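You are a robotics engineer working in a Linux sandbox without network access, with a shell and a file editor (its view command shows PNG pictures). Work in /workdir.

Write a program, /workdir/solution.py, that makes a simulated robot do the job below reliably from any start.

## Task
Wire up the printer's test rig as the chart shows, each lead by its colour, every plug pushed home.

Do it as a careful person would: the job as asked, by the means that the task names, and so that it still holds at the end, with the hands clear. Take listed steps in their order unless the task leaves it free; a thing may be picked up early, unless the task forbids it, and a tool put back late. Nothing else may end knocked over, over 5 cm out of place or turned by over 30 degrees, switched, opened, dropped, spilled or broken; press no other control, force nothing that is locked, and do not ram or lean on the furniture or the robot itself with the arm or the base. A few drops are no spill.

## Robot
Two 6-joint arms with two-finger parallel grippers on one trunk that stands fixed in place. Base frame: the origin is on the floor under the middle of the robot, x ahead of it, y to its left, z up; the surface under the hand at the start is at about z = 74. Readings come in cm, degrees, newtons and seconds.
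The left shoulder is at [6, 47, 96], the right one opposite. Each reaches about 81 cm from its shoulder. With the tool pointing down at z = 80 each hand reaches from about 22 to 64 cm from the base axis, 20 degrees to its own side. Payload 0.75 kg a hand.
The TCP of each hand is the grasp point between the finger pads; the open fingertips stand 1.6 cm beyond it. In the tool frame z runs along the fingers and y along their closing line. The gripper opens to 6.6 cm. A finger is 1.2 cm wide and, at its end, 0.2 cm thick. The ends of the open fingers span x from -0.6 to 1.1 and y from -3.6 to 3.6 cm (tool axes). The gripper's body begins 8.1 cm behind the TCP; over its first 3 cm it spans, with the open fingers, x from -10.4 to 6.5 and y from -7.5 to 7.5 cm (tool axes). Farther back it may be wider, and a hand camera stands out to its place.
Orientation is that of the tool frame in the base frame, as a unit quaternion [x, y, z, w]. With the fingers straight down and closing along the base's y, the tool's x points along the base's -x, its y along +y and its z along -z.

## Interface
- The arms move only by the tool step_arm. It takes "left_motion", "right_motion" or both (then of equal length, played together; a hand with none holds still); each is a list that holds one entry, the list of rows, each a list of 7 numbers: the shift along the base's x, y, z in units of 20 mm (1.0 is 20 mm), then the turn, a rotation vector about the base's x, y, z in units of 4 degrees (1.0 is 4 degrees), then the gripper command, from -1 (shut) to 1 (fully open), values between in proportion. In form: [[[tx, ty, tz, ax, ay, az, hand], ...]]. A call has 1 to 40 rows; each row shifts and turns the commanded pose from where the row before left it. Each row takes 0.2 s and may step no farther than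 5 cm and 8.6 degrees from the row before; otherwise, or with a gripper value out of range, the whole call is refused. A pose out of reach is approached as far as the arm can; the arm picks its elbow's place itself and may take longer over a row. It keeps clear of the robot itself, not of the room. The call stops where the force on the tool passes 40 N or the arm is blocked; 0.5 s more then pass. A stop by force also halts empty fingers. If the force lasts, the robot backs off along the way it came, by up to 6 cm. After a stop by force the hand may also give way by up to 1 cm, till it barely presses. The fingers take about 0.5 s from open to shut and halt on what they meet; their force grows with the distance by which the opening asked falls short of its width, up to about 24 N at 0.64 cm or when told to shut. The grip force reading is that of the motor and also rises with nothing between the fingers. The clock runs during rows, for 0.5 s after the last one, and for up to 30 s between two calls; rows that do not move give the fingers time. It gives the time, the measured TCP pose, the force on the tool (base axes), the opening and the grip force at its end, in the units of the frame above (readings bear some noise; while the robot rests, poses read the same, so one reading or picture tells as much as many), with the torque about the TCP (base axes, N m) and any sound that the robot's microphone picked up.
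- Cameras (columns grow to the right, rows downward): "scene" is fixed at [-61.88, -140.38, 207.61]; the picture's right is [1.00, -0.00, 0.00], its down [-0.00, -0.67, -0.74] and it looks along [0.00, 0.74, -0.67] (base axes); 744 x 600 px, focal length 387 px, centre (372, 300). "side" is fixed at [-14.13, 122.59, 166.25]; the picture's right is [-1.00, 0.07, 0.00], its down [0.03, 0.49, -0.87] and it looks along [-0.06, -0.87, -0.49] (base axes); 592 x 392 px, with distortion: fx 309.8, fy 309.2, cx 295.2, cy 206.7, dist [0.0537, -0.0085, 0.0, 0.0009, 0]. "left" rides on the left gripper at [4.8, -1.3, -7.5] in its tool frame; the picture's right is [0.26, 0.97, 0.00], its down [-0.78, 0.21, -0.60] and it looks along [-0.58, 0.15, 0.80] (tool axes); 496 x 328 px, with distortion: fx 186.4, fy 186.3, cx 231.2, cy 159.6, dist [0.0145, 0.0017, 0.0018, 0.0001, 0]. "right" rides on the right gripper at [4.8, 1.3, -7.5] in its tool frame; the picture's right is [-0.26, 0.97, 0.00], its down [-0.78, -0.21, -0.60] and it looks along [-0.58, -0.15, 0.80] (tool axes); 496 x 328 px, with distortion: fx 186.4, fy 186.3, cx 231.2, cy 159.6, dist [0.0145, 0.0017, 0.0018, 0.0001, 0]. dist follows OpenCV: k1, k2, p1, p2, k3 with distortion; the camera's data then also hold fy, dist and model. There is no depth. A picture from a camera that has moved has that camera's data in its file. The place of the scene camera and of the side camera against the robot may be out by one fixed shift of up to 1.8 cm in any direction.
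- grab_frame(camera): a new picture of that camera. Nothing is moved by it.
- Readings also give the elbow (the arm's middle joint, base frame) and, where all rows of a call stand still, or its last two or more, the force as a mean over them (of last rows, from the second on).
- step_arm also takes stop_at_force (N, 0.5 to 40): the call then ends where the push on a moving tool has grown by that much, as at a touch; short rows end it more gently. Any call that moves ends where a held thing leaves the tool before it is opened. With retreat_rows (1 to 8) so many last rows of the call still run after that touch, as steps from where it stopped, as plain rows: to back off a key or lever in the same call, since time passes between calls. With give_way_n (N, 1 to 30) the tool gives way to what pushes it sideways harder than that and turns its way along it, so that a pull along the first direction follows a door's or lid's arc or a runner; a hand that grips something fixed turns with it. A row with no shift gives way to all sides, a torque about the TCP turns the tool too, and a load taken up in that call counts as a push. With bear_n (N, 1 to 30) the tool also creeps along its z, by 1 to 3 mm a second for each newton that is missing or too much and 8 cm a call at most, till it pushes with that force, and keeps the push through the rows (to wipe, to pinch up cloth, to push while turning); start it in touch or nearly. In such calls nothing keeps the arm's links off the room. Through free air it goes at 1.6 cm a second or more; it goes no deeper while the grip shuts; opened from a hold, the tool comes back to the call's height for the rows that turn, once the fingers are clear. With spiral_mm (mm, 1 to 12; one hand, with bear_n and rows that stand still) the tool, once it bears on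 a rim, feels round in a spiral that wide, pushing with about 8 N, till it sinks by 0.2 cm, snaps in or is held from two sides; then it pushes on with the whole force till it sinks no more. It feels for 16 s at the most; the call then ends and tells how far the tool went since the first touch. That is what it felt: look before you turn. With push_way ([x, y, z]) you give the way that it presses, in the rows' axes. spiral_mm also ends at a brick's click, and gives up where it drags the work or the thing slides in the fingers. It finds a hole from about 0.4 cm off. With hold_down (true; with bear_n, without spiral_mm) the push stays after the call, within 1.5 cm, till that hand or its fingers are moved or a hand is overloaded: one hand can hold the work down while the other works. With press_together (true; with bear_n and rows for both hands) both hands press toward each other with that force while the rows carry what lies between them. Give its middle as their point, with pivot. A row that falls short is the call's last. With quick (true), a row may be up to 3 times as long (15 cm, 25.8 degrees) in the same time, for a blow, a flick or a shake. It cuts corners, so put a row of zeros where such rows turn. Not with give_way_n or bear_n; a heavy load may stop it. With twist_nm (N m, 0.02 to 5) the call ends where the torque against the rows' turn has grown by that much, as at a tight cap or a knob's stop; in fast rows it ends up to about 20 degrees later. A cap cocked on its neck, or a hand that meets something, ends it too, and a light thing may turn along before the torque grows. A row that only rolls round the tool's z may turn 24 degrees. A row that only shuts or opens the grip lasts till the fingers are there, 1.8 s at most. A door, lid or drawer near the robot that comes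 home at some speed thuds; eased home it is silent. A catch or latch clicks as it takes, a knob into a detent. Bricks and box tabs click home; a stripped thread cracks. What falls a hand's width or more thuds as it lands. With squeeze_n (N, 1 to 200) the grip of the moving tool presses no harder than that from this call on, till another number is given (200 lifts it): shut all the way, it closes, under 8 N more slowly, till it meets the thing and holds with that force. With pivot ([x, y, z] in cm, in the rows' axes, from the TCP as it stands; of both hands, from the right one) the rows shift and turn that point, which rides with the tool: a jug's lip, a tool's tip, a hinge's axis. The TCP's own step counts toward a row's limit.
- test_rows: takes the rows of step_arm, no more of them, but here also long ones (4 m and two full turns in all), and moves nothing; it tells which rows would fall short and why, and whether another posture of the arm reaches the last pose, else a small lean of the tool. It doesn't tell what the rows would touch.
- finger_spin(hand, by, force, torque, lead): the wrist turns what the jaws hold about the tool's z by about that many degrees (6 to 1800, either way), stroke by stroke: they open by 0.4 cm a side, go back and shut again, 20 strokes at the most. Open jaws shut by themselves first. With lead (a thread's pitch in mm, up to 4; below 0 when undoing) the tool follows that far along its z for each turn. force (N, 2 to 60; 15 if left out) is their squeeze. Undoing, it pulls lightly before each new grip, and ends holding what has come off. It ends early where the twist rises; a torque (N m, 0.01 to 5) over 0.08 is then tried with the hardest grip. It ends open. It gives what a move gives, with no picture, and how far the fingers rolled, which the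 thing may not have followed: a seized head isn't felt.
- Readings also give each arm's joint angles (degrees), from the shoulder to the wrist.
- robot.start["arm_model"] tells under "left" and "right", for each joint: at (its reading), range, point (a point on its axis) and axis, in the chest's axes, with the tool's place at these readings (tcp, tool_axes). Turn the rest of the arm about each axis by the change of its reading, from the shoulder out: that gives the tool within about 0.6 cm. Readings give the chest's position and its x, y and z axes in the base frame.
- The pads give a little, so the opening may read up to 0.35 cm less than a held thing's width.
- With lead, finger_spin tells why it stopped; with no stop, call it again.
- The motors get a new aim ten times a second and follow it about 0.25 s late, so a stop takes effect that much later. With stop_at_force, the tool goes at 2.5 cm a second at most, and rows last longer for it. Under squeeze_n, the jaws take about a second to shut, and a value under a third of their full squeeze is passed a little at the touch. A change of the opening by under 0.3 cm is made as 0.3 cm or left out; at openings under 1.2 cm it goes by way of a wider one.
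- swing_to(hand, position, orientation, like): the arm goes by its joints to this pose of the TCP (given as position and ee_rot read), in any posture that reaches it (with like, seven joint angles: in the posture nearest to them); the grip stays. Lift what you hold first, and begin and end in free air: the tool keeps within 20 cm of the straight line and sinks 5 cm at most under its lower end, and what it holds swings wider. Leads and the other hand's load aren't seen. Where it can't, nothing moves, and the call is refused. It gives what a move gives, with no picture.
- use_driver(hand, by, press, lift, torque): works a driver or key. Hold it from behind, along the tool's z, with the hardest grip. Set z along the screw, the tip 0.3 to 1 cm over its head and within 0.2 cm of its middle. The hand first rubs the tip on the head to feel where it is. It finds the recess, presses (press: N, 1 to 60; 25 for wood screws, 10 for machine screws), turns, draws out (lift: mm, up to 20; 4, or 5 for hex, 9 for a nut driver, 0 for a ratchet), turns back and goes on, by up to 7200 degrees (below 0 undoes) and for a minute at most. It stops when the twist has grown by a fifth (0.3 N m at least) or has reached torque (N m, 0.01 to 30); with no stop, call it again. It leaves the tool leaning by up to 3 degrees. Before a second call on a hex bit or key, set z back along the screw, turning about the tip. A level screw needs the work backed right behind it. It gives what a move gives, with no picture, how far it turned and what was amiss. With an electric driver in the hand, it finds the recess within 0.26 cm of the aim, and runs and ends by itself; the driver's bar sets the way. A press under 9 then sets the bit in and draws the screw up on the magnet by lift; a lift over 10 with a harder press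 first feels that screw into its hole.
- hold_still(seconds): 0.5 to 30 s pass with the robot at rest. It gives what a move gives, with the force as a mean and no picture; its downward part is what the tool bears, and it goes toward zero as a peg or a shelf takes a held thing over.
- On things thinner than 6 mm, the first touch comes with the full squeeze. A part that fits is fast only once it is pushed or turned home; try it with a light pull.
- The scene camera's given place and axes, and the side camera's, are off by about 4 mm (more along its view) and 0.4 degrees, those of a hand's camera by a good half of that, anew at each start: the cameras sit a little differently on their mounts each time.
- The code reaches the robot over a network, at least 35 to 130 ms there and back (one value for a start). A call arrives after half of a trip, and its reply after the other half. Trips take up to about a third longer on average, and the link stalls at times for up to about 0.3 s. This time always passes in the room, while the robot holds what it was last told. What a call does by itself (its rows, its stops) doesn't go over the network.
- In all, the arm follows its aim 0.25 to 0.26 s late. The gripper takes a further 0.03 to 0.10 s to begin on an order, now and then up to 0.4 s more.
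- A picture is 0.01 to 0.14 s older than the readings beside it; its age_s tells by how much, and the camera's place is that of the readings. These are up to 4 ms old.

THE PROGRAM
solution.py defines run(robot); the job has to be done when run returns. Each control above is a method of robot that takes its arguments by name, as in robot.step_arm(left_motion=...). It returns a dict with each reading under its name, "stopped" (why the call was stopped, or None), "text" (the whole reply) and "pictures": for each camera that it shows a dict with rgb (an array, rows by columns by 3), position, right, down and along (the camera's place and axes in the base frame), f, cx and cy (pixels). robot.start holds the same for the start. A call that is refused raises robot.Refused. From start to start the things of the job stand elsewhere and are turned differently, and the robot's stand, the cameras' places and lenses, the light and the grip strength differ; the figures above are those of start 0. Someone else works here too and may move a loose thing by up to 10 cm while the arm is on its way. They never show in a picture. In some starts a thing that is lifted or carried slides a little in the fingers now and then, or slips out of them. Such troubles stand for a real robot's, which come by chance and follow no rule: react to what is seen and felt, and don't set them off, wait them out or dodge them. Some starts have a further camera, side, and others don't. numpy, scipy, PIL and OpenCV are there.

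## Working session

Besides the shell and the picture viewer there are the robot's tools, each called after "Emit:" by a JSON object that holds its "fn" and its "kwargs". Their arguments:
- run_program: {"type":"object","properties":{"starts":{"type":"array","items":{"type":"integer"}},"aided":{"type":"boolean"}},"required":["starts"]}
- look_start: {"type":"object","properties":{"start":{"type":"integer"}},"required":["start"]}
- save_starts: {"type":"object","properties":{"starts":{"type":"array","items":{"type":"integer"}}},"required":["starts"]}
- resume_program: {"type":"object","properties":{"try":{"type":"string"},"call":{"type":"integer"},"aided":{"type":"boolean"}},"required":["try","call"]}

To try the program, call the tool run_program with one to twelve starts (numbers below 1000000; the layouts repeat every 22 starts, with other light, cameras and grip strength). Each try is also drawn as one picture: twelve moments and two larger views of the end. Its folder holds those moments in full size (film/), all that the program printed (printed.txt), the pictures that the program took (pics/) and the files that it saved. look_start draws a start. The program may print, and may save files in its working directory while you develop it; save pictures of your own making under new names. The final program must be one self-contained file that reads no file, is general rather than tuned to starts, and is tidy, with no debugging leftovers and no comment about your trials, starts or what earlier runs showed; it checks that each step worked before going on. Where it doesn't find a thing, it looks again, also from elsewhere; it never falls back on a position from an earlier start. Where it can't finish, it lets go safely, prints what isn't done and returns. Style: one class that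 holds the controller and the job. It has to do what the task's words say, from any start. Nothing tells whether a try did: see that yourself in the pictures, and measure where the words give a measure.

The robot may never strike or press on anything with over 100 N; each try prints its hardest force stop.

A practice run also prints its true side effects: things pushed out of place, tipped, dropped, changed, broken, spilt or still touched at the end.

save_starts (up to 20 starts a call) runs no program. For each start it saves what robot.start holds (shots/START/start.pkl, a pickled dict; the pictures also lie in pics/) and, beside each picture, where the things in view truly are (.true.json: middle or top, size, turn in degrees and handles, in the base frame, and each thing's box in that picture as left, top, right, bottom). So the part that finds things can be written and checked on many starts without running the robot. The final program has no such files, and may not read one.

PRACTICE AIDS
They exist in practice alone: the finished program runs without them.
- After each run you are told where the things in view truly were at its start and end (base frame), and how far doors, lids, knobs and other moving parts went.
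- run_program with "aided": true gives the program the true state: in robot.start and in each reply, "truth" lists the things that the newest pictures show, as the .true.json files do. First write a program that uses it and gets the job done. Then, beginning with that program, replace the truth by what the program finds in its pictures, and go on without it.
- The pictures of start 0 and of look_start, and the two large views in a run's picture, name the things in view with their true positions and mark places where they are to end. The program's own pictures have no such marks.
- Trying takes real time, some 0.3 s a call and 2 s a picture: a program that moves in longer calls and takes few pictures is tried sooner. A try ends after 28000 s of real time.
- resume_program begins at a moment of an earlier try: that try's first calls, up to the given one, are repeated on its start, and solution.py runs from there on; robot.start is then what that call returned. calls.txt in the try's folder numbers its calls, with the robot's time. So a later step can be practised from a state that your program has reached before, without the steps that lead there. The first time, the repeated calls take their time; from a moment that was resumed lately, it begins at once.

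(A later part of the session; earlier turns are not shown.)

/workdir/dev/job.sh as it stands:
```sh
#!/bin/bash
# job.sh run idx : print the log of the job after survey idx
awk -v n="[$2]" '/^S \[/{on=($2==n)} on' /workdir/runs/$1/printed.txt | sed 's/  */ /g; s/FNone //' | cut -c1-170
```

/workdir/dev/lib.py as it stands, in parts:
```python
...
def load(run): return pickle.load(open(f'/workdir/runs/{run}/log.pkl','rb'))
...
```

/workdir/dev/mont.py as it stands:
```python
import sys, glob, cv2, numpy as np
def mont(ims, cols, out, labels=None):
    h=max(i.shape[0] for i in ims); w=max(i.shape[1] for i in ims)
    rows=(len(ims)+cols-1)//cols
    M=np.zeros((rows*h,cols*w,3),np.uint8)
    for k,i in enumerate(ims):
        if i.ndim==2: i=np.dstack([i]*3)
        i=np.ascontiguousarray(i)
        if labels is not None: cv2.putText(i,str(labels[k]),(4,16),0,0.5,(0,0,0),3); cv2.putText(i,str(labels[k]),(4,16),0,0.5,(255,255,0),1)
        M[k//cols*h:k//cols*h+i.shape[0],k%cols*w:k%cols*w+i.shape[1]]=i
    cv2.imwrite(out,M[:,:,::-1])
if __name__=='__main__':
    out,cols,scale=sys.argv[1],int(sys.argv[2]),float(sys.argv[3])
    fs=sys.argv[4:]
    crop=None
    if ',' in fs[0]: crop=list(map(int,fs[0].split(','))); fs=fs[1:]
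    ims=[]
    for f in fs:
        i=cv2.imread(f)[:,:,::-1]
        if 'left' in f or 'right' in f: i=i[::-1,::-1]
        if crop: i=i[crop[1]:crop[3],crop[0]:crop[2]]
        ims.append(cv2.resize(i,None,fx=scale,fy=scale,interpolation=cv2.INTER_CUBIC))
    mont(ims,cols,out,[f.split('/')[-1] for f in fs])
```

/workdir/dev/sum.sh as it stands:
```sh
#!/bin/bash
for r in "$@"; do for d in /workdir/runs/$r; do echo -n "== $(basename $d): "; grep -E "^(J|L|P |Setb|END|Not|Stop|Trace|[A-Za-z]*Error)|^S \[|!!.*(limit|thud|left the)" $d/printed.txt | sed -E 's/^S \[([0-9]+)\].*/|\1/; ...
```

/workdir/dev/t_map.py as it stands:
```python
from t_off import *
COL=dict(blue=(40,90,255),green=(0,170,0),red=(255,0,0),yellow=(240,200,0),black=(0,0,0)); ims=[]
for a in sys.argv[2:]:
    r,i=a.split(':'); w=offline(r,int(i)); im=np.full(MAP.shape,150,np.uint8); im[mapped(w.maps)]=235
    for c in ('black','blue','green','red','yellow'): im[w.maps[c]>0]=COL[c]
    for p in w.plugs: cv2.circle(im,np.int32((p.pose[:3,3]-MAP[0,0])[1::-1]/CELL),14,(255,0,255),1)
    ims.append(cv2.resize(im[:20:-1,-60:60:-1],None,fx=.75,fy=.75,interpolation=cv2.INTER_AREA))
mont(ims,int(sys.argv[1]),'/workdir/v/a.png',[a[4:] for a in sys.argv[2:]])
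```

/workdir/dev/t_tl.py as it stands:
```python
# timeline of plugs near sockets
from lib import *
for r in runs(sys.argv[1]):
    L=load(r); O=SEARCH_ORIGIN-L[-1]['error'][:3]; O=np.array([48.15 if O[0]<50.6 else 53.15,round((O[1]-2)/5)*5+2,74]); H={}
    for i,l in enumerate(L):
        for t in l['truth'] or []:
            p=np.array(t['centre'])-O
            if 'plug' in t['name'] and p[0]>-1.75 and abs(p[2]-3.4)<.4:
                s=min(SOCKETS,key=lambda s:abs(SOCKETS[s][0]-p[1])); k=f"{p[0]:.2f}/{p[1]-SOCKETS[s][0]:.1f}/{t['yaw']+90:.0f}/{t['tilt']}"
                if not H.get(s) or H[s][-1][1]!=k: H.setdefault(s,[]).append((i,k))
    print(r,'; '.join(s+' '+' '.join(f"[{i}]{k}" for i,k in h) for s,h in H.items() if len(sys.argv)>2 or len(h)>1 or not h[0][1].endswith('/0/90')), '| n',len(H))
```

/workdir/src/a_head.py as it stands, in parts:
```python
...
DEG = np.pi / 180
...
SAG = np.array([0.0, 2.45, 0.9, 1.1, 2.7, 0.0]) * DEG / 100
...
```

```bash
cd /workdir; dev/sum.sh '014_*'; cd dev; python3 t_tl.py '014_*' | cut -c1-50 >/dev/null
```

```text
== 014_start0: |9 gre(-13,-15,-31)>EMOTOR r25 IN16(silent) |19 yel(-10,-2,51)>FANPORT aside r25 lay(-10,1,20) |27 bla(-5,8,31)>POWER l25 IN12(silent) |39 blu(-3,29,10)>X l25 IN16(silent) |49 blu(-5,29,53)>XMOTOR l25 IN16(silent) |61 bla(-5,14,12)>24VSUPPLY l25 IN16(silent) |71 red(-6,-28,7)>HEAT aside r20 lay(-6,-21,17) |79 yel(-7,-4,45)>FAN r20 h0.24/0.24 ✗ fingers missed the yellow plug. |87 yel(-7,-3,42)>FAN r25 IN16(silent) |97 yel(-11,-3,72)>FANPORT r25 ✗ fingers missed the yellow plug. |105 red(-5,-22,20)>HEAT r25 h0.31/0.31 ✗ fingers missed the red plug. |113 red(-5,-23,16)>HEAT r25 h0.14/0.14 IN16(silent) |123 lost 1 yel(-12,-5,71)>FANPORT r25 ✗ fingers missed the yellow plug. |131 lost 1 yel(-12,-5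,70)>FANPORT r15 IN25(silent) |145 lost 1 gre(-2,-15,58)>E r25 along-3.5 h0.14/0.00 ✗ fingers missed the green plug. UNSEATED {'E MOTOR'} |153 lost 1 gre(-3,-14,61)>EMOTOR r40 ✗ fingers missed the green plug. |161 lost 1 gre(-3,-14,61)>EMOTOR r40 STOP41 STOP61 STOP41 |168 lost 1 gre(-3,-14,61)>EMOTOR r40 ✗ green plug does not sit right in the fingers. lay(-6,-3,20) ✗ a lead is caught. UNSEATED {'FAN PORT', 'FAN', 'HEAT'} |179 lost 4 gre(-7,-11,94)>E ✗ green plug is not where it was seen. |186 lost 2 gre(-7,-12,92)>E ✗ green plug is not where it was seen. |193 lost 1 red(-1,-5,-0)>HEAT r35 h0.54/0.54 miss30 IN16(silent) |203 lost 1 red(0,-35,-63)>HEATER ✗ red plug cannot be got at. |209 lost 1 red(0,-35,-63)>HEATER ✗ red plug cannot be got at. |215 lost 1 red(0,-35,-64)>HEATER ✗ red plug cannot be got at. |221 lost 1 red(0,-35,-63)>HEATER ✗ red plug cannot be got at. |227 lost 1 gre(-3,-12,47)>EMOTOR r25 skew0.3 ✗ fingers missed the green plug. |235 lost 1 gre(-3,-12,50)>EMOTOR r25 skew-0.3 IN16(silent) |247 lost 1 gre(-3,-13,76)>E ✗ green plug cannot be got at. |253 lost 1 gre(-3,-14,75)>E ✗ green plug is not where it was seen. |260 lost 1 red(-1,-34,-59)>HEATER ✗ red plug is not where it was seen. |267 lost 1 red(-1,-34,-59)>HEATER r35 along-3.5 skew0.3 h2.81/0.00 STOP53 STOP53 |275 lost 1 red(-4,-32,-64)>HEATER r40 h0.51/0.51 drag(-6,-24,-18) |283 lost 1 gre(-2,-15,36)>E r25 along-3.5 ✗ fingers missed the green plug. |291 lost 1 gre(-2,-15,32)>E r40 along-3.5 skew-0.3 h0.06/0.00 ✗ fingers missed the green plug. UNSEATED {'E MOTOR'} |299 lost 1 gre(-2,-16,2)>EMOTOR r35 h0.51/0.51 STOP40 IN25(silent) |307 lost 1 yel(-2,-23,1)>FANPORT r25 ✗ a move was stopped lay(-8,-13,17) |321 lost 1 red(-6,-22,-41)>HEATER r30 IN30(silent) |333 yel(-2,-9,2)>FANPORT r40 h0.65/0.65 miss30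 miss8 IN20(silent) |347 yel(-6,-19,15)>FAN r15 h0.40/0.40 ✗ fingers missed the yellow plug. |355 yel(-6,-19,7)>FAN r35 h0.29/0.29 drag(-8,-15,11) ✗ a lead is caught. |363 yel(-6,-17,4)>FAN r15 h0.11/0.11 ✗ fingers missed the yellow plug. |371 yel(-5,-16,9)>FAN r20 IN30(silent) UNSEATED {'E MOTOR'} |383 gre(-2,-16,2)>EMOTOR r20 h0.13/0.13 IN25(silent) |391 gre(-4,-14,100)>E r40 along-3.5 h0.11/0.10 ✗ fingers missed the green plug. |399 gre(-5,-14,102)>E ✗ green plug cannot be got at. Not done: the green lead is not plugged into E. END seated 9 failures {'FAN': 4, 'FAN PORT': 3, 'HEAT': 1, 'E': 9, 'E MOTOR': 5, 'HEATER': 6} t 1439.4 
== 014_start2: |9 gre(-11,-14,-18)>EMOTOR r25 IN16(silent) |19 bla(-9,11,-11)>POWER l25 IN20(silent) |29 blu(-7,26,15)>X l25 LEFT ✗ a move was stopped |37 blu(-6,26,14)>X l20 IN16(silent) |47 bla(-6,17,22)>24VSUPPLY l20 IN16(silent) |57 blu(-6,32,50)>XMOTOR l25 IN20(silent) |67 red(-10,-26,-30)>HEATER aside r25 lay(-8,-32,-20) |75 yel(-7,-3,29)>FAN r25 IN16(silent) |85 yel(-9,-2,65)>FANPORT r25 IN16(silent) |95 gre(-7,-6,57)>E l25 skew-0.3 IN16(silent) |105 red(-7,-22,-6)>HEAT r25 IN16(silent) |115 red(-7,-32,-62)>HEATER r25 IN16(silent) |125 END seated 10 failures {'X': 1} t 563.2 
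== 014_start3: |9 gre(-13,-6,2)>EMOTOR r25 IN16(silent) |19 gre(-12,0,46)>E l25 IN16(silent) |29 red(-13,-24,24)>HEAT r20 lay(-17,-3,20) |37 red(-17,-2,45)>HEAT l25 miss30 STOP40 IN16(silent) |49 red(-11,-26,-60)>HEATER r25 IN16(silent) |59 yel(-6,1,35)>FAN r35 LEFT ✗ a move was stopped |67 yel(-6,1,29)>FAN r35 IN16(silent) |77 yel(-8,3,72)>FANPORT r40 IN16(silent) |87 bla(-4,12,-7)>POWER l25 IN12(silent) |97 blu(-11,26,-3)>XMOTOR aside l15 lay(-10,30,6) |105 bla(-3,17,2)>24VSUPPLY l20 IN20(silent) |115 blu(-11,21,-9)>X l15 IN20(silent) |125 blu(-8,30,56)>XMOTOR l25 IN20(silent) |135 END seated 10 failures {'FAN': 1} t 597.3 
== 014_start7: |9 gre(-14,-15,23)>EMOTOR r25 IN16(silent) |19 red(-5,-25,10)>HEAT r25 lay(-10,-7,20) |27 red(-4,-30,-19)>HEATER r25 IN25(silent) UNSEATED {'HEATER'} |37 red(-2,-23,1)>HEATER r25 h0.39/0.39 STOP40 miss30 IN16(silent) |49 bla(-5,11,22)>24VSUPPLY l20 IN16(silent) |59 blu(-10,28,-16)>X aside l15 lay(-8,20,-20) |67 bla(-2,5,-19)>POWER l20 IN20(silent) |77 yel(-8,-2,-36)>FAN l25 lay(-11,-14,-20) |85 yel(-10,-11,-59)>FAN l25 lay(-10,-15,-20) |93 yel(-10,-13,-52)>FAN l25 lay(-11,-16,-20) |101 yel(-11,-12,-56)>FAN l25 lay(-12,-17,-20) |109 yel(-13,-15,-71)>FAN r20 IN16(silent) |119 yel(-9,7,89)>FANPORT l25 along-2.0 h0.73/0.00 ✗ fingers missed the yellow plug. |127 gre(-13,-5,65)>E l25 IN16(silent) |137 yel(-9,7,93)>FANPORT l25 along-2.0 h0.68/0.00 ✗ fingers missed the yellow plug. |145 red(-10,-7,49)>HEAT l25 IN16(silent) |155 blu(-8,20,-23)>X l20 IN20(silent) |165 blu(-8,31,53)>XMOTOR l25 IN16(silent) |175 yel(-9,0,59)>FANPORT l30 IN16(silent) |185 END seated 10 failures {'FAN PORT': 2} t 786.0 
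```

```bash
cd /workdir; ls -l --time-style=full-iso runs/014_*/{printed.txt,start.pkl} | awk '{print $7,$9}' | cut -c1-9,19-; grep -E "^S " runs/014_start0/printed.txt | head -11 | cut -c1-200; cd dev; ./job.sh 014_start0 79;  ./job.sh 014_start0 97 | tail -9;  ./job.sh 014_start0 145 | tail -9; ./job.sh 014_start7 119 | tail -9
```

```text
11:14:09. runs/014_start0/printed.txt
11:14:09. runs/014_start0/start.pkl
10:42:05. runs/014_start2/printed.txt
10:42:05. runs/014_start2/start.pkl
10:43:38. runs/014_start3/printed.txt
10:43:38. runs/014_start3/start.pkl
10:50:07. runs/014_start7/printed.txt
10:50:07. runs/014_start7/start.pkl
S [9] call 24 t 18 blu(-4,34,11)78 blu(-3,29,10)70 bla(-7,12,31)78 bla(-5,8,30)84 yel(-10,-1,30)93 yel(-8,-5,33)89 gre(-11,-11,-33)89 gre(-13,-15,-31)92 red(-6,-28,8)87 red(-5,-33,8)90
S [19] call 57 t 60 blu(-4,34,11)79 blu(-3,29,10)72 bla(-7,12,31)77 bla(-5,8,31)84 yel(-10,-2,51)88 yel(-7,-5,45)85 gre(-7,-8,-1)87 red(-6,-28,8)86 red(-5,-33,8)90
S [27] call 81 t 92 blu(-4,34,10)78 blu(-3,29,12)75 bla(-7,12,31)79 bla(-5,8,31)84 yel(-10,1,34)86 yel(-7,-4,45)78 gre(-7,-7,21)81 red(-6,-28,7)88 red(-5,-33,7)90
S [39] call 121 t 138 blu(-4,34,11)76 blu(-3,29,10)72 bla(-5,14,12)85 yel(-10,1,35)85 yel(-7,-4,44)78 gre(-7,-7,20)82 red(-6,-28,8)88 red(-5,-33,7)90
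S [49] call 157 t 184 blu(-5,29,53)79 bla(-5,14,13)85 yel(-10,1,33)88 yel(-7,-4,44)78 gre(-6,-7,21)80 red(-6,-28,7)87 red(-5,-33,8)90
S [61] call 198 t 232 bla(-5,14,12)86 yel(-10,1,35)87 yel(-7,-4,44)78 gre(-7,-7,21)84 red(-6,-28,7)89 red(-5,-33,8)88
S [71] call 231 t 272 yel(-10,1,33)87 yel(-7,-4,44)78 gre(-7,-7,21)84 red(-6,-28,7)87 red(-5,-33,7)90
S [79] call 254 t 301 yel(-10,1,33)88 yel(-7,-4,45)79 gre(-7,-7,21)82 red(-6,-21,20)90 red(-5,-33,-2)90
S [87] call 274 t 325 yel(-10,1,39)91 yel(-7,-3,42)89 gre(-6,-6,17)90 red(-6,-21,20)90 red(-5,-33,-3)86
S [97] call 311 t 372 yel(-11,-3,72)89 gre(-2,-16,54)63 red(-5,-22,20)80 red(-5,-33,-4)84
S [105] call 333 t 398 yel(-12,-4,73)89 gre(-2,-16,52)61 red(-5,-22,20)80 red(-5,-33,-3)87
S [79] call 254 t 301 yel(-10,1,33)88 yel(-7,-4,45)79 gre(-7,-7,21)82 red(-6,-21,20)90 red(-5,-33,-2)90
J yel(-7,-4,45)>FAN
 [80] hover r rig 0.94 87 [-0.01 0.01 0.02 -0.03 -0.07 -0.06]
 fit yellow 0.92 56 tw [-0.01 0.05 -0.02 -1.72 2.34 0.37] at [-6.57 -4.4 0.58] ypr [45.1 3.2 0.4]
 fit yellow 0.92 55 tw [ 0.02 0.02 -0.02 -1.43 1.86 -0.25] at [-6.57 -4.4 0.57] ypr [45.1 3. 0.8]
P r20 h0.24/0.24
 pick_up err [0.11 0.2 0.41] [ 0.6 -0.5 0.3] f [1.3, 1.4, 2.7] g 3.0 
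 [81] pick_up r rig 0.88 64 [ 0. 0.01 -0.02 -0.03 -0.04 -0.04]
 fit yellow 0.96 64 tw [ 0.01 0.01 -0.01 -0.18 -0.67 -0.03] at [-6.56 -4.4 0.57] ypr [45. 2.8 -0.2]
 settle err [-0.02 -0.02 0.02] [ 0. 0. -0.2] f [-0.7, -0.2, 2.3] g 2.4 
 settle err [0.11 0.11 1.01] [ 0.4 -0.2 -0.2] f [-9.0, -8.2, 13.7] g 2.38 
 settle err [0.53 0.38 1.12] [ 1. -1.4 0.1] f [-6.3, -7.2, 16.3] g 2.4 
 gap 0.0 0.0
 !! ["right hand out of reach, approached as far as the arm can: row 1 (row 1: the arm can't take that pose from this posture; short by "]
 gap 2.4 2.4
 let_go F0.0 err [-0.43 -0.25 -1.73] [ 1.1 -0.6 0.3] f [2.8, 3.8, -3.9] g 2.4 
 let_go F0.0 err [-0.2 -0.07 -1.4 ] [ 1.2 -1.1 0.2] f [8.4, 9.3, -2.9] g 6.56 
Setback: the fingers missed the yellow plug.
 settle err [-0.5 0.58 0.1 ] [1.9 0.7 2. ] f [0.9, 0.6, -1.1] g 2.36 
 settle err [-0.07 1.02 1.08] [2.7 0. 1.6] f [-1.8, -2.7, 4.2] g 2.36 
 settle err [-0.11 1.03 1.02] [ 2.4 -0.2 1.7] f [0.5, -0.1, 10.4] g 2.36 
 gap 0.0 0.0
 !! ["right hand out of reach, approached as far as the arm can: row 1 (row 1: the arm can't take that pose from this posture; short by "]
 gap 2.4 2.4
 let_go F0.0 err [-1.12 -0.25 -1.17] [1.6 0.4 0.5] f [4.7, 7.4, -5.3] g 2.4 
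 let_go F0.0 err [-0.66 -0.28 -0.92] [ 1.6 -0.1 0.5] f [0.8, -0.8, -4.2] g 6.6 
Setback: the fingers missed the yellow plug.
 settle err [0.54 1.16 1.07] [ 6.4 -0. -0. ] f [-4.3, -8.7, 10.6] g 1.78 
 !! ['heard: pop']
 settle err [-1.18 2.82 0.42] [5.5 0.4 2.8] f [1.4, -0.4, 3.5] g 1.76 
 gap 0.0 0.0
 gap 2.4 2.36
 let_go F0.0 err [-0.99 2.28 0.68] [5.8 0.7 2.4] f [6.9, 4.0, -4.4] g 2.4 
 let_go F0.0 err [-0.78 1.69 0.88] [5.4 0.6 2.1] f [8.7, 4.5, -4.7] g 6.6 
Setback: the fingers missed the green plug.
P UNSEATED {'E MOTOR'}
 fit yellow 0.87 39 tw [ 0.04 -0.07 0.15 -1.24 0.15 0.94] at [-9.23 6.8 1. ] ypr [ 83.4 9.9 -34.3]
 settle err [-0.06 0.11 -0.07] [ 0.4 -0.1 -0.1] f [1.1, -1.2, 2.7] g 1.89 
 settle err [ 0.06 -0.07 -0.01] [-0.3 0.1 -0. ] f [-7.3, 6.0, 3.4] g 1.89 
 gap 0.0 0.15
 gap 2.4 2.43
 let_go F0.0 err [-0.24 0.27 -0.1 ] [0.4 0.3 0.5] f [8.5, -8.5, -3.3] g 2.43 
 let_go F0.0 err [0.09 0.16 0.14] [-0.1 -0.3 0.6] f [5.9, -4.7, -2.3] g 6.6 
Setback: the fingers missed the yellow plug.
 [123] survey r rig 1.00 13 [ 0. 0.02 0. 0.04 -0.03 0.06]
```

```bash
cd /workdir/dev; python3 t_map.py 2 014_start0:{9,19,27,71,79,87,97,105,113,123}
```

```text
(no output)
```

View /workdir/v/a.png

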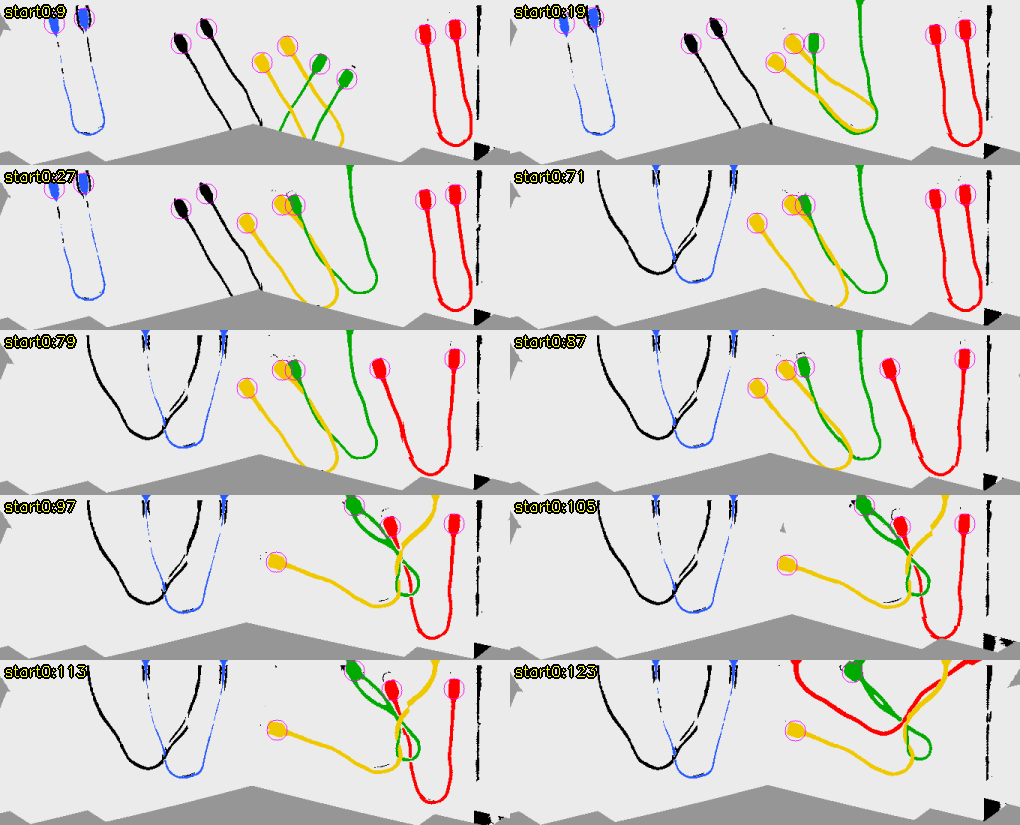

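```bash
cd /workdir/dev; ./job.sh 014_start3 37 | grep -v -E "settle|carry|pick_up|let_go|gap " | cut -c1-140 | sed -n 8,26p; echo; ./job.sh 014_start7 27 | grep -v -E "settle|carry|pick_up|let_go|gap " | cut -c1-140| sed -n 8,28p; python3 - <<'E'
from lib import *
M=pickle.load(open('/workdir/runs/014_start0/moves.pkl','rb'))
for m in M:
    if 311<m['call']<322 and m['h']=='right': print(m['who'],(m['q']/DEG).round(0),((m['c']-m['q'])/DEG).round(1),(m['bias']/DEG).round(1))
E
```

```text
 plug_in err [ 0.13 -0.05 0.11] [0. 0.2 0.2] f [-8.9, 10.4, 2.8] g 1.48 tip [-1.57 -0.04 0.1 ]
 [40] check_held l rig 0.95 91 [-0.02 0. -0.02 -0.06 0.04 0.1 ]
 fit red 0.98 55 tw [-0.1 -0. 0.06 0.52 -7.47 1.26] at [-4.2 -5.15 3.54] ypr [ 1.5 -7.3 0.4]
 plug_in err [0.17 0.13 0.02] [ 0.2 -0.1 0.6] f [-10.1, 12.6, 1.7] g 1.48 tip [-0.93 0.16 0.03]
 [41] check_held l rig 0.94 66 [ 0.02 0.01 0.01 -0.02 0.03 -0.03]
 fit red 0.95 53 tw [-0.09 0. 0.07 0.52 -6.95 1.41] at [-3.41 -4.95 3.43] ypr [0.7 0.5 0.1]
 plug_in err [ 0.06 -0.07 0.06] [-0.1 -0.2 -0.1] f [-9.9, 11.6, 2.1] g 1.48 tip [-0.59 -0.07 0.07]
 plug_in err [-0.21 -0.15 0.03] [ 0.3 0.1 -0.2] f [-11.8, 12.5, 1.9] g 1.48 tip [-0.51 -0.15 0.02]
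 push_home F3 err [-0.13 0.09 -0.2 ] [-0. 0.3 -0.2] f [-11.5, 6.7, 2.3] g 1.48 tip [ 0.31 0.07 -0.21]
 push_home F8 err [-0.53 0.04 -0.18] [0.5 0.9 0. ] f [-28.2, 16.5, 5.4] g 1.48 tip [ 0.7 0.05 -0.22]
 push_home F12 err [-0.47 0.06 -0.18] [ 0.6 0.9 -0.1] f [-27.8, 11.0, 6.8] g 1.48 tip [ 0.75 0.07 -0.22]
 !! ['stopped in row 5 (left hand): the arm was blocked; the commanded pose is now the measured one']
 push_home F16 err [-0.49 -0.02 -0.16] [0.5 1. 0. ] f [-2.0, 2.0, 1.1] g 1.48 tip [ 0.74 -0.01 -0.21]
 !! ['stopped in row 13 (left hand): the arm was blocked; the commanded pose is now the measured one']
 push_home F20 err [-0.48 0.02 -0.15] [ 0.1 0.5 -0.1] f [1.3, -0.8, 1.1] g 1.48 tip [ 0.76 0.02 -0.18]
 !! ['stopped in row 13 (left hand): the arm was blocked; the commanded pose is now the measured one']
 push_home F25 err [-0.52 0.06 -0.18] [-0.2 -0. -0.6] f [-0.3, 0.5, 0.5] g 1.48 tip [ 0.73 0.03 -0.18]
 !! ['stopped in row 12 (left hand): the arm was blocked; the commanded pose is now the measured one']
 push_home F30 err [-0.51 0.11 -0.15] [-0.6 -0.3 -1.1] f [0.6, -0.7, -0.3] g 1.48 tip [ 0.74 0.05 -0.14]

 plug_in err [-0.22 0.29 0.12] [-0. 0.2 0. ] f [-6.9, -6.5, 3.0] g 1.47 tip [-1.93 0.29 0.11]
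 [30] check_held r rig 0.97 57 [-0.02 -0.02 0.02 -0.07 -0.04 -0.01]
 fit red 0.75 43 tw [-0.21 0.1 -0.31 -1.32 -4.17 -1.77] at [ -4.65 -22.64 3.22] ypr [-1.7 -4. -1.3]
 fit red 1.00 58 tw [ 0.11 0.04 -0.63 -0.55 -15.21 -0.2 ] at [ -4.34 -22.7 2.9 ] ypr [ -0.1 -15. -0.6]
 plug_in err [ 0.12 0. -0.06] [-0. -0.1 -0.2] f [-8.8, -7.5, 1.9] g 1.47 tip [-0.97 -0.01 -0.05]
 [31] check_held r rig 0.99 43 [-0.01 0.03 0.02 -0.01 -0.01 -0.05]
 fit red 0.82 46 tw [-0.28 0.1 -0.26 -1.8 -4.84 -1.29] at [ -3.7 -22.91 3.74] ypr [-1.7 10.2 -1.2]
 fit red 1.00 59 tw [ -0.07 0.04 -0.64 -0.73 -16.3 -0.13] at [ -3.49 -22.97 3.36] ypr [-0.2 -1.2 -0.1]
 plug_in err [-0.08 0.14 -0.02] [ 0.5 -0.1 0.4] f [-9.8, -6.6, 1.1] g 1.47 tip [-0.73 0.17 -0.02]
 plug_in err [ 0.05 -0.04 -0.05] [-0.2 -0.1 0.2] f [-7.3, -4.9, 1.5] g 1.47 tip [-0.25 -0.04 -0.05]
 push_home F3 err [ 0.13 -0.01 0.33] [ 0.2 -0.3 0. ] f [-10.7, -4.8, 1.6] g 1.47 tip [ 0.59 -0. 0.34]
 push_home F8 err [-0.08 -0.02 0.24] [ 0. 0.3 -0.1] f [-22.4, -7.6, 2.8] g 1.47 tip [ 1.16 -0.02 0.23]
 push_home F12 err [ 0.46 -0.07 0.31] [ 0.6 -0.6 -0.3] f [-2.1, 11.3, 5.3] g 1.47 tip [ 1.73 -0.06 0.33]
 push_home F16 err [ 0.46 -0.07 0.3 ] [ 0.7 -0.7 -0.5] f [-3.9, 12.8, 5.2] g 1.47 tip [ 1.74 -0.07 0.33]
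 push_home F20 err [ 0.46 -0.08 0.29] [ 0.7 -0.7 -0.5] f [-10.3, 12.1, 3.2] g 1.47 tip [ 1.74 -0.08 0.32]
 !! ['stopped in row 4 (right hand): the arm was blocked (hand on something outside); the commanded pose is now the measured one']
 push_home F25 err [ 0.43 -0.02 0.35] [ 0.7 -0.7 -0.3] f [-3.6, -3.4, -1.2] g 1.47 tip [ 1.7 -0.01 0.38]
 push_home F1.0 err [ 0.01 0.01 -0.02] [-0.1 -0. 0.1] f [0.0, 1.2, 1.4] g 1.47 tip [1.71 0. 0.36]
P IN25(silent)
P UNSEATED {'HEATER'}
hover [ 46.  41.  82.  26.  38. -46.] [ 0.5 -0.1 -3.3 -4.6  3.5  4.4] [-1.   1.1 -2.2  3.1  3.1 -3.2]
pick_up [ 47.  45.  78.  23.  38. -43.] [ 0.8  0.1 -3.6 -4.   3.8  4. ] [-0.3  0.7 -2.9  2.4  3.6 -2.5]
settle [ 48.  46.  78.  22.  37. -42.] [ 0.8  0.1 -3.  -4.4  4.3  4.8] [ 0.4  0.8 -2.9  1.7  4.  -1.8]
settle [ 48.  46.  78.  21.  38. -41.] [ 0.8 -0.  -3.7 -4.3  4.3  4.5] [ 0.6  0.8 -3.1  1.   4.4 -1.1]
settle [ 48.  46.  78.  21.  37. -41.] [ 0.9 -0.7 -3.  -4.3  4.3  4.8] [ 0.6  0.7 -3.   0.3  4.3 -0.4]
settle [ 48.  47.  77.  21.  36. -41.] [ 0.9  0.5 -3.4 -4.7  4.3  5. ] [ 0.7  0.6 -3.2 -0.4  4.5  0.3]
settle [ 48.  47.  77.  20.  36. -41.] [ 0.8  0.8 -1.9 -4.8  4.7  5.1] [ 0.7  1.  -2.8 -1.1  4.6  1. ]
gap [ 48.  47.  77.  20.  36. -40.] [ 1.2  0.8 -1.9 -4.4  4.5  4.7] [ 0.6  1.3 -2.1 -1.8  4.8  1.7]
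```

```bash
cd /workdir/dev; grep -h "out of reach" ../runs/014_start0/printed.txt | head -2; grep -n -m3 "short by" ../runs/014_start0/calls.txt | cut -c1-400; sed -n 266,269p ../runs/014_start0/calls.txt | cut -c1-300;  python3 - <<'E'
from lib import *
for r,h,lo,hi in (('014_start0','right',262,312),('014_start3','left',114,150)):
  M=pickle.load(open(f'/workdir/runs/{r}/moves.pkl','rb'))
  for m in M:
    if lo<m['call']<hi and m['h']==h: print(m['call'],m['who'],m['force'] or '',m['rows'],((m['c']-m['q']-SAG*m['J'][2])/DEG).round(1),(m['bias']/DEG).round(1),m['W'][:3].round(0))
E
```

```text
      !! ["right hand out of reach, approached as far as the arm can: row 1 (row 1: the arm can't take that pose from this posture; short by "]
      !! ["right hand out of reach, approached as far as the arm can: row 1 (row 1: the arm can't take that pose from this posture; short by "]
266 320.8 s step_arm
267 320.8 s grab_frame
268 320.9 s grab_frame
269 322.9 s step_arm
263 gap  1 [-0.2  2.2  0.6 -0.4  0.7  0.1] [ 0.   1.2  0.5  0.1  0.4 -0.1] [ 1.  1. -1.]
264 let_go  4 [-0.2  0.5 -4.  -0.2  5.7  0.1] [ 0.   1.2  0.5  0.1  0.4 -0.1] [ 3.  4. -4.]
265 let_go  4 [ 0.1  0.9 -4.   0.1  5.8  0. ] [ 0.   1.2  0.5  0.1  0.4 -0.1] [ 8.  9. -3.]
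266 survey  11 [-1.2  0.6 -1.7  2.   3.7 -1.7] [ 0.   1.2  0.5  0.1  0.4 -0.1] [ 6.  5. -2.]
269 survey  5 [-0.8  1.7 -2.4  2.7  3.  -2.1] [-0.7  1.3 -0.2  0.8  1.1 -0.8] [-5. -6.  0.]
272 survey  5 [-0.8  1.6 -2.7  3.   3.1 -1.7] [-0.9  1.1 -0.9  1.5  1.8 -1.5] [ -7. -10.   0.]
275 hover  7 [-0.2  2.3 -3.8  0.2  5.3 -0.1] [-1.   0.9 -1.6  2.2  2.5 -1.8] [-3. -3.  3.]
277 pick_up  4 [ 0.3  2.4 -3.8  0.2  6.   0.1] [-0.3  1.4 -2.3  1.5  3.2 -1.1] [1. 1. 4.]
279 settle  1 [ 0.3  2.1 -4.   0.6  5.2 -0.2] [ 0.3  1.6 -3.   0.8  3.9 -0.4] [-7. -9.  3.]
280 settle  2 [-0.3  0.7 -4.1  1.   5.6 -0.6] [ 0.1  1.4 -3.3  0.8  4.6 -0.4] [ 3.  4. -4.]
281 settle  3 [-0.3  2.3 -4.4  0.4  5.8 -0.6] [-0.3  0.7 -3.5  1.   5.2 -0.7] [-7. -7.  2.]
282 settle  1 [ 0.3  2.2 -4.2  0.3  6.   0.2] [-0.1  1.3 -3.8  0.5  5.7 -0.5] [-5. -7.  3.]
283 gap  1 [ 0.2  2.2 -4.1  0.7  5.9 -0.1] [ 0.2  1.4 -3.7  0.5  5.8  0.2] [-5. -7.  3.]
284 carry  4 [ 0.3  0.7 -4.5  0.2  6.2  0. ] [ 0.2  1.4 -3.7  0.5  5.8  0.2] [ 3.  3. -5.]
285 carry  4 [-0.3  0.3 -3.2  1.9  5.5 -1.7] [ 0.2  1.5 -3.9  0.2  6.   0.2] [ 8.  7. -3.]
286 carry  4 [-0.7 -0.2 -2.1  3.8  4.4 -3.5] [-0.   1.2 -3.8  0.9  5.7 -0.5] [ 7.  6. -3.]
287 carry  4 [-0.9 -0.1 -2.2  5.8  3.8 -5.8] [-0.3  0.7 -3.1  1.6  5.  -1.2] [ 5.  5. -4.]
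288 carry  6 [-1.1  0.9 -1.9  9.1  3.3 -9.1] [-0.6  0.6 -2.8  2.3  4.3 -1.9] [2. 1. 3.]
289 plug_in  2 [-1.2  1.  -2.7  8.9  3.  -9.5] [-1.1  0.3 -2.3  3.   3.8 -2.6] [-7. -2.  2.]
291 plug_in  1 [-0.9  1.1 -2.9  6.9  4.2 -7.3] [-1.   0.3 -2.2  3.7  3.1 -3.3] [-8. -3.  2.]
293 plug_in  1 [-0.9  1.2 -2.9  5.6  4.3 -6. ] [-0.8  0.4 -2.4  4.4  3.8 -4. ] [-8. -3.  2.]
294 plug_in  1 [-1.   1.3 -2.9  5.4  4.2 -5.8] [-0.7  0.5 -2.4  5.1  4.1 -4.7] [-7. -2.  3.]
295 push_home 3 4 [-1.6  1.  -3.1  4.8  3.7 -5.5] [-0.8  0.5 -2.4  5.2  4.1 -5.3] [-13.  -4.   3.]
296 push_home 8 2 [-2.6  1.2 -4.1  4.7  3.7 -5.4] [-0.8  0.5 -2.4  5.2  4.1 -5.3] [-24.  -5.   7.]
297 push_home 12 1 [-3.2  0.7 -3.8  4.9  3.4 -6.2] [-0.8  0.5 -2.4  5.2  4.1 -5.3] [-18.  -0.   4.]
298 push_home 16 2 [-3.9 -0.3 -3.7  4.4  3.1 -5.7] [-0.8  0.5 -2.4  5.2  4.1 -5.3] [-17.   3.  -1.]
299 push_home 1.0 4 [-1.   1.2 -2.9  4.5  3.9 -4.8] [-0.8  0.5 -2.4  5.2  4.1 -5.3] [-12.  -4.   7.]
300 gap  1 [-1.1  1.2 -2.9  5.3  3.9 -5.7] [-0.8  0.5 -2.4  5.2  4.1 -5.3] [2. 0. 0.]
301 let_go  2 [-0.7  0.1 -3.   4.6  4.6 -4.7] [-0.8  0.5 -2.4  5.2  4.1 -5.3] [-1.  1. -5.]
302 let_go  4 [-0.3  0.2 -2.3  3.2  4.7 -3.6] [-0.8  0.5 -2.4  5.2  4.1 -5.3] [ 8.  3. -4.]
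303 survey  6 [-0.8  0.5 -1.7  1.7  4.  -1.8] [-0.8  0.5 -2.4  5.2  4.1 -5.3] [ 7.  3. -2.]
306 survey  5 [-0.9  2.  -3.   2.3  3.7 -1.5] [-0.9  1.  -2.3  4.5  3.9 -4.6] [-5. -7. -0.]
309 survey  5 [-0.8  1.7 -2.7  2.5  3.  -1.2] [-1.   1.2 -2.4  3.8  3.7 -3.9] [-6. -9. -0.]
116 hover  12 [-0.1  0.6 -0.6 -0.3  0.2  0.1] [-0.1  0.  -0.2 -0.3  0.1  0.2] [-5. 10.  1.]
118 pick_up  4 [-0.1  1.  -0.5 -0.3  0.4  0.4] [ 0.1 -0.1 -0.9 -0.2  0.3 -0. ] [-0.  0.  3.]
120 settle  2 [-0.2  0.6  0.   0.  -0.1 -0.4] [ 0.1  0.1 -0.9 -0.1  0.5  0.1] [-0. -2.  3.]
121 settle  2 [-0.1  0.9 -0.1 -0.4  0.1  0.1] [ 0.  -0.  -0.6 -0.1  0.2 -0.4] [ 0. -1.  2.]
122 settle  1 [ 0.3  1.  -0.1 -0.5  0.4  0.4] [ 0.1  0.1 -0.6 -0.3  0.2  0. ] [0. 0. 3.]
123 gap  1 [ 0.2  0.9 -0.2 -0.   0.3 -0. ] [ 0.3  0.2 -0.6 -0.4  0.2  0.1] [ 2. -4.  4.]
124 carry  4 [ 0.5 -0.5 -1.1 -0.1  0.6 -0.2] [ 0.3  0.2 -0.6 -0.4  0.2  0.1] [ 2. -3. -5.]
125 carry  4 [-0.1  0.9 -0.9 -0.2  0.2 -0.5] [ 0.5  0.2 -0.6 -0.3  0.4  0. ] [-5.  9.  2.]
126 carry  6 [-0.1  1.4 -1.  -0.3  0.7  0.2] [ 0.2  0.2 -0.5 -0.1  0.4 -0.2] [-3.  3.  3.]
127 plug_in  2 [-0.1  0.9 -0.8 -0.3  0.2  0.1] [-0.   0.5 -1.2 -0.2  0.7 -0. ] [-9. 10.  3.]
129 plug_in  1 [-0.   0.8 -0.5  0.  -0.1 -0.5] [ 0.1  0.3 -0.5 -0.4  0.2  0.2] [-10.  13.   2.]
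131 plug_in  1 [-0.1  0.9 -0.6 -0.3 -0.1 -0.3] [ 0.1  0.1 -0.2 -0.2 -0.1 -0.2] [-10.  12.   2.]
132 plug_in  1 [-0.3  0.7 -0.1  0.  -0.4 -0.2] [ 0.1  0.1 -0.1 -0.1 -0.  -0.1] [-12.  12.   2.]
133 push_home 3 7 [-1.5  0.9 -1.2 -0.7 -0.  -0. ] [-0.1 -0.   0.2 -0.1 -0.4 -0.1] [-12.   7.   2.]
134 push_home 8 4 [-4.1  0.7 -1.1 -1.6 -1.4 -0.3] [-0.1 -0.   0.2 -0.1 -0.4 -0.1] [-28.  16.   5.]
135 push_home 12 3 [-5.8  0.4 -0.9 -2.5 -2.2 -0.2] [-0.1 -0.   0.2 -0.1 -0.4 -0.1] [-28.  11.   7.]
136 push_home 16 3 [-0.1 -0.   0.2 -0.1 -0.4 -0.1] [-0.1 -0.   0.2 -0.1 -0.4 -0.1] [-2.  2.  1.]
137 push_home 20 12 [-0.1 -0.   0.2 -0.1 -0.4 -0.1] [-0.1 -0.   0.2 -0.1 -0.4 -0.1] [ 1. -1.  1.]
138 push_home 25 15 [-0.1 -0.   0.2 -0.1 -0.4 -0.1] [-0.1 -0.   0.2 -0.1 -0.4 -0.1] [-0.  0.  0.]
139 push_home 30 18 [-0.1 -0.   0.2 -0.1 -0.4 -0.1] [-0.1 -0.   0.2 -0.1 -0.4 -0.1] [ 1. -1. -0.]
140 push_home 1.0 1 [-0.7 -0.7  0.6 -0.4 -0.6 -0.3] [-0.1 -0.   0.2 -0.1 -0.4 -0.1] [  7. -10.  -4.]
141 plug_in  5 [-0.1 -0.   0.2 -0.1 -0.4 -0.1] [-0.1 -0.   0.2 -0.1 -0.4 -0.1] [-9. 10. -1.]
142 plug_in  3 [ 0.1 -1.3  0.4  0.  -0.1  0.3] [-0.1 -0.   0.2 -0.1 -0.4 -0.1] [ 11. -13.  -5.]
144 plug_in  1 [ 0.3 -1.4  0.8 -0.3 -0.5  0.5] [-0.1 -0.4 -0.  -0.1 -0.3  0. ] [ 12. -13.  -4.]
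146 plug_in  1 [ 0.3  0.4 -0.  -0.5 -0.6  0.5] [ 0.1 -0.6  0.2 -0.2 -0.3  0.2] [-10.  12.   1.]
147 plug_in  1 [-0.2  0.7 -0.5 -0.5 -0.2 -0. ] [ 0.1 -0.2  0.4 -0.3 -0.6  0.3] [-10.  11.   2.]
148 push_home 3 6 [-1.6  0.3 -0.1 -0.4 -0.9 -0.1] [ 0.  -0.1  0.1 -0.3 -0.2  0.2] [-14.  12.   2.]
149 push_home 8 4 [-4.   0.3 -0.4 -1.6 -1.6  0.3] [ 0.  -0.1  0.1 -0.3 -0.2  0.2] [-26.  16.   4.]
```

```bash
cd /workdir/dev; ./job.sh 014_start7 37 | cut -c1-125 | sed -n 4,22p; ./job.sh 014_start7 185 | grep fit | cut -c1-100;  ./job.sh 014_start3 135 | grep fit | cut -c1-100; grep -h "push_home F3 " ../runs/014_start[237]/printed.txt | sed 's/.*tip//' | tr -d '\n' | sed 's/  */ /g'
```

```text
 fit red 1.00 61 tw [-0.04 -0.05 0.02 1.73 1.08 -0.35] at [ -1.81 -23.06 3.41] ypr [0.6 1.7 1.8]
P r25 h0.39/0.39
 pick_up err [-0.3 0.07 -0.14] [-0.5 0.3 0.2] f [-3.9, -3.2, 1.6] g 3.0 
 [39] pick_up r rig 0.77 91 [-0.01 0.01 0. 0.07 0.02 -0.13]
 fit red 1.00 60 tw [-0.02 0.01 0.05 -0.54 0.8 -0.04] at [ -1.83 -23.05 3.46] ypr [0.6 2.5 1.2]
 settle err [0.35 0.03 0.15] [ 0.4 -0.1 -0.6] f [-7.5, -6.2, 2.6] g 2.4 
 settle err [ 0.3 -0.22 -0.08] [-0.2 -0.2 0.1] f [8.5, 5.9, -2.9] g 2.4 
 settle err [-0.22 0.11 0.05] [-0.2 0.4 -0.1] f [3.8, 2.8, -4.8] g 2.4 
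 settle err [0.03 0.36 0.5 ] [ 0.6 -0.6 0.5] f [0.5, 0.5, 2.6] g 2.4 
 settle err [0. 0.06 0.09] [ 0.3 0.1 -0.1] f [-7.3, -6.6, 1.9] g 2.4 
 gap 0.0 1.47
 push_home F8 err [-0.48 0.02 -0.08] [-0.5 0.4 -0.2] f [-12.3, 1.5, 10.0] g 1.47 tip [ 0.76 -0. -0.1 ]
 push_home F12 err [-0.45 0.01 -0.08] [-0.5 0.6 0.1] f [-28.4, -8.7, 8.5] g 1.47 tip [ 0.78 0. -0.11]
 push_home F16 err [-0.43 0.01 -0.09] [-0.4 0.6 -0.1] f [-33.4, -9.6, 7.6] g 1.47 tip [ 0.8 -0.01 -0.12]
 !! ['stopped in row 4 (right hand): the force on the tool passed its limit at 40 N (the readings are from after the stop); t
 push_home F20 err [-0.46 0.05 0.01] [-0.4 0.6 -0.2] f [-0.4, -1.6, 1.9] g 1.47 tip [ 0.77 0.03 -0.02]
 !! ['stopped in row 12 (right hand): the arm was blocked; the commanded pose is now the measured one']
 push_home F25 err [-0.36 0.02 0.03] [-0.4 0.2 0.4] f [-1.0, -1.3, 1.3] g 1.47 tip [0.89 0.03 0.02]
 !! ['stopped in row 12 (right hand): the arm was blocked; the commanded pose is now the measured one']
 fit yellow 1.00 57 tw [ 0.03 -0.02 0. 0.39 0.64 -0.35] at [ -1.22 -30.02 3.4 ] ypr [-0.3 0.6 0.4]
 fit red 1.00 56 tw [ 0.01 -0.01 -0. 0.69 0.94 -0.82] at [ -1.24 -23.01 3.4 ] ypr [-0.8 0.9 0.7]
 fit green 1.00 55 tw [ 0.03 -0.04 0. 0.39 0.35 -0.44] at [ -1.22 -16.04 3.4 ] ypr [-0.4 0.4 0.4]
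 fit yellow 0.93 52 tw [ 0.04 0.08 0. -0.44 0.83 -0.6 ] at [-1.21 -8.42 3.4 ] ypr [-0.6 0.8 -0.4]
 fit red 0.98 58 tw [ 0.03 0.03 0. -0.53 0.8 0.21] at [-1.22 -5.07 3.4 ] ypr [ 0.2 0.8 -0.5]
 fit green 1.00 55 tw [ 0.04 0.04 -0. -0.06 0.32 0.22] at [-1.21 -1.66 3.4 ] ypr [ 0.2 0.3 -0.1]
 fit blue 1.00 57 tw [ 0.03 0.05 -0. -0.28 0.84 0.04] at [-1.22 5.15 3.4 ] ypr [ 0. 0.8 -0.3]
 fit black 0.86 48 tw [ 0.02 -0.04 -0. -0.04 -0.12 0.97] at [-1.23 8.46 3.4 ] ypr [ 1. -0.1 -0. ]
 fit blue 1.00 59 tw [ 0.04 0.04 -0. -0.35 0.78 -0.09] at [-1.21 18.04 3.4 ] ypr [-0.1 0.8 -0.4]
 fit black 0.90 55 tw [ 0.04 -0.05 0. -0.24 0.08 0.96] at [-1.21 27.95 3.4 ] ypr [ 1. 0.1 -0.2]
 fit yellow 1.00 59 tw [ 0.03 0.04 -0. 0.66 0.94 -1.93] at [ -1.22 -29.96 3.4 ] ypr [-1.9 0.9 0.6]
 fit red 1.00 61 tw [ 0.05 -0.02 -0. 0.02 1.41 -0.15] at [ -1.2 -23.02 3.4 ] ypr [-0.2 1.4 0. ]
 fit green 1.00 62 tw [ 0.02 -0.06 -0. 0.41 1.15 1.54] at [ -1.23 -16.06 3.4 ] ypr [1.5 1.1 0.4]
 fit yellow 1.00 54 tw [ 0.03 -0.04 0. -0.03 -0.13 0.2 ] at [-1.22 -8.54 3.4 ] ypr [ 0.2 -0.1 -0. ]
 fit red 1.00 57 tw [ 0.03 0.04 0.01 -0.02 0.03 0.63] at [-1.22 -5.06 3.41] ypr [ 0.6 0. -0. ]
 fit green 0.97 63 tw [ 0. -0.06 -0. -0.68 1.04 3.21] at [-1.25 -1.76 3.4 ] ypr [ 3.2 1.1 -0.7]
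 fit blue 0.97 59 tw [ 0.04 0.09 -0. -0.3 0.41 -0.45] at [-1.21 5.19 3.4 ] ypr [-0.5 0.4 -0.3]
 fit black 0.88 53 tw [ 0.05 0.04 0. -0.41 0.31 -0.68] at [-1.2 8.54 3.4 ] ypr [-0.7 0.3 -0.4]
 fit blue 1.00 62 tw [ 0.05 0.05 -0. -0.44 0.59 -0.08] at [-1.2 18.05 3.4 ] ypr [-0.1 0.6 -0.4]
 fit black 1.00 66 tw [ 0.06 -0.01 0. -0.46 0.15 0.6 ] at [-1.19 27.99 3.4 ] ypr [ 0.6 0.2 -0.5]
 [ 0.24 -0.03 -0.01] [ 0.27 0.02 -0.04] [ 0.21 0.06 -0.05] [ 0.35 -0.02 -0.02] [ 0.35 0.06 -0.08] [ 0.34 -0.01 -0.06] [ 0.38 0.02 -0.01] [ 0.29 0.06 -0.08] [ 0.39 0.02 -0.05] [ 0.4 -0.04 -0.02] [ 0.27 0.04 -0.03] [ 0.29 0.03 -0.05] [ 0.31 0.07 -0.21] [ 0.39 0.07 -0.06] [ 0.36 0.02 -0.04] [ 0.45 0.01 -0.05] [ 0.34 -0.07 -0.05] [ 0.3 -0. 0. ] [ 0.34 0.01 -0.01] [ 0.28 0.03 -0.05] [ 0.26 0.07 -0.08] [0.29 0. 0. ] [ 0.59 -0. 0.34] [ 0.25 0. -0.01] [ 0.35 -0.09 -0.03] [ 0.29 -0.02 -0.01] [ 0.07 -0.21 0.03] [ 0.24 0. -0.05] [ 0.33 0.02 -0.04] [ 0.29 0.08 -0.02] [ 0.28 0.01 -0.07] [ 0.38 0.04 -0.08]
```

```bash
cd /workdir/dev; python3 t_map.py 2 014_start2:{9,19,85,95} 014_start7:{77,85,119,155} 014_start3:{37,77}
```

```text
(no output)
```

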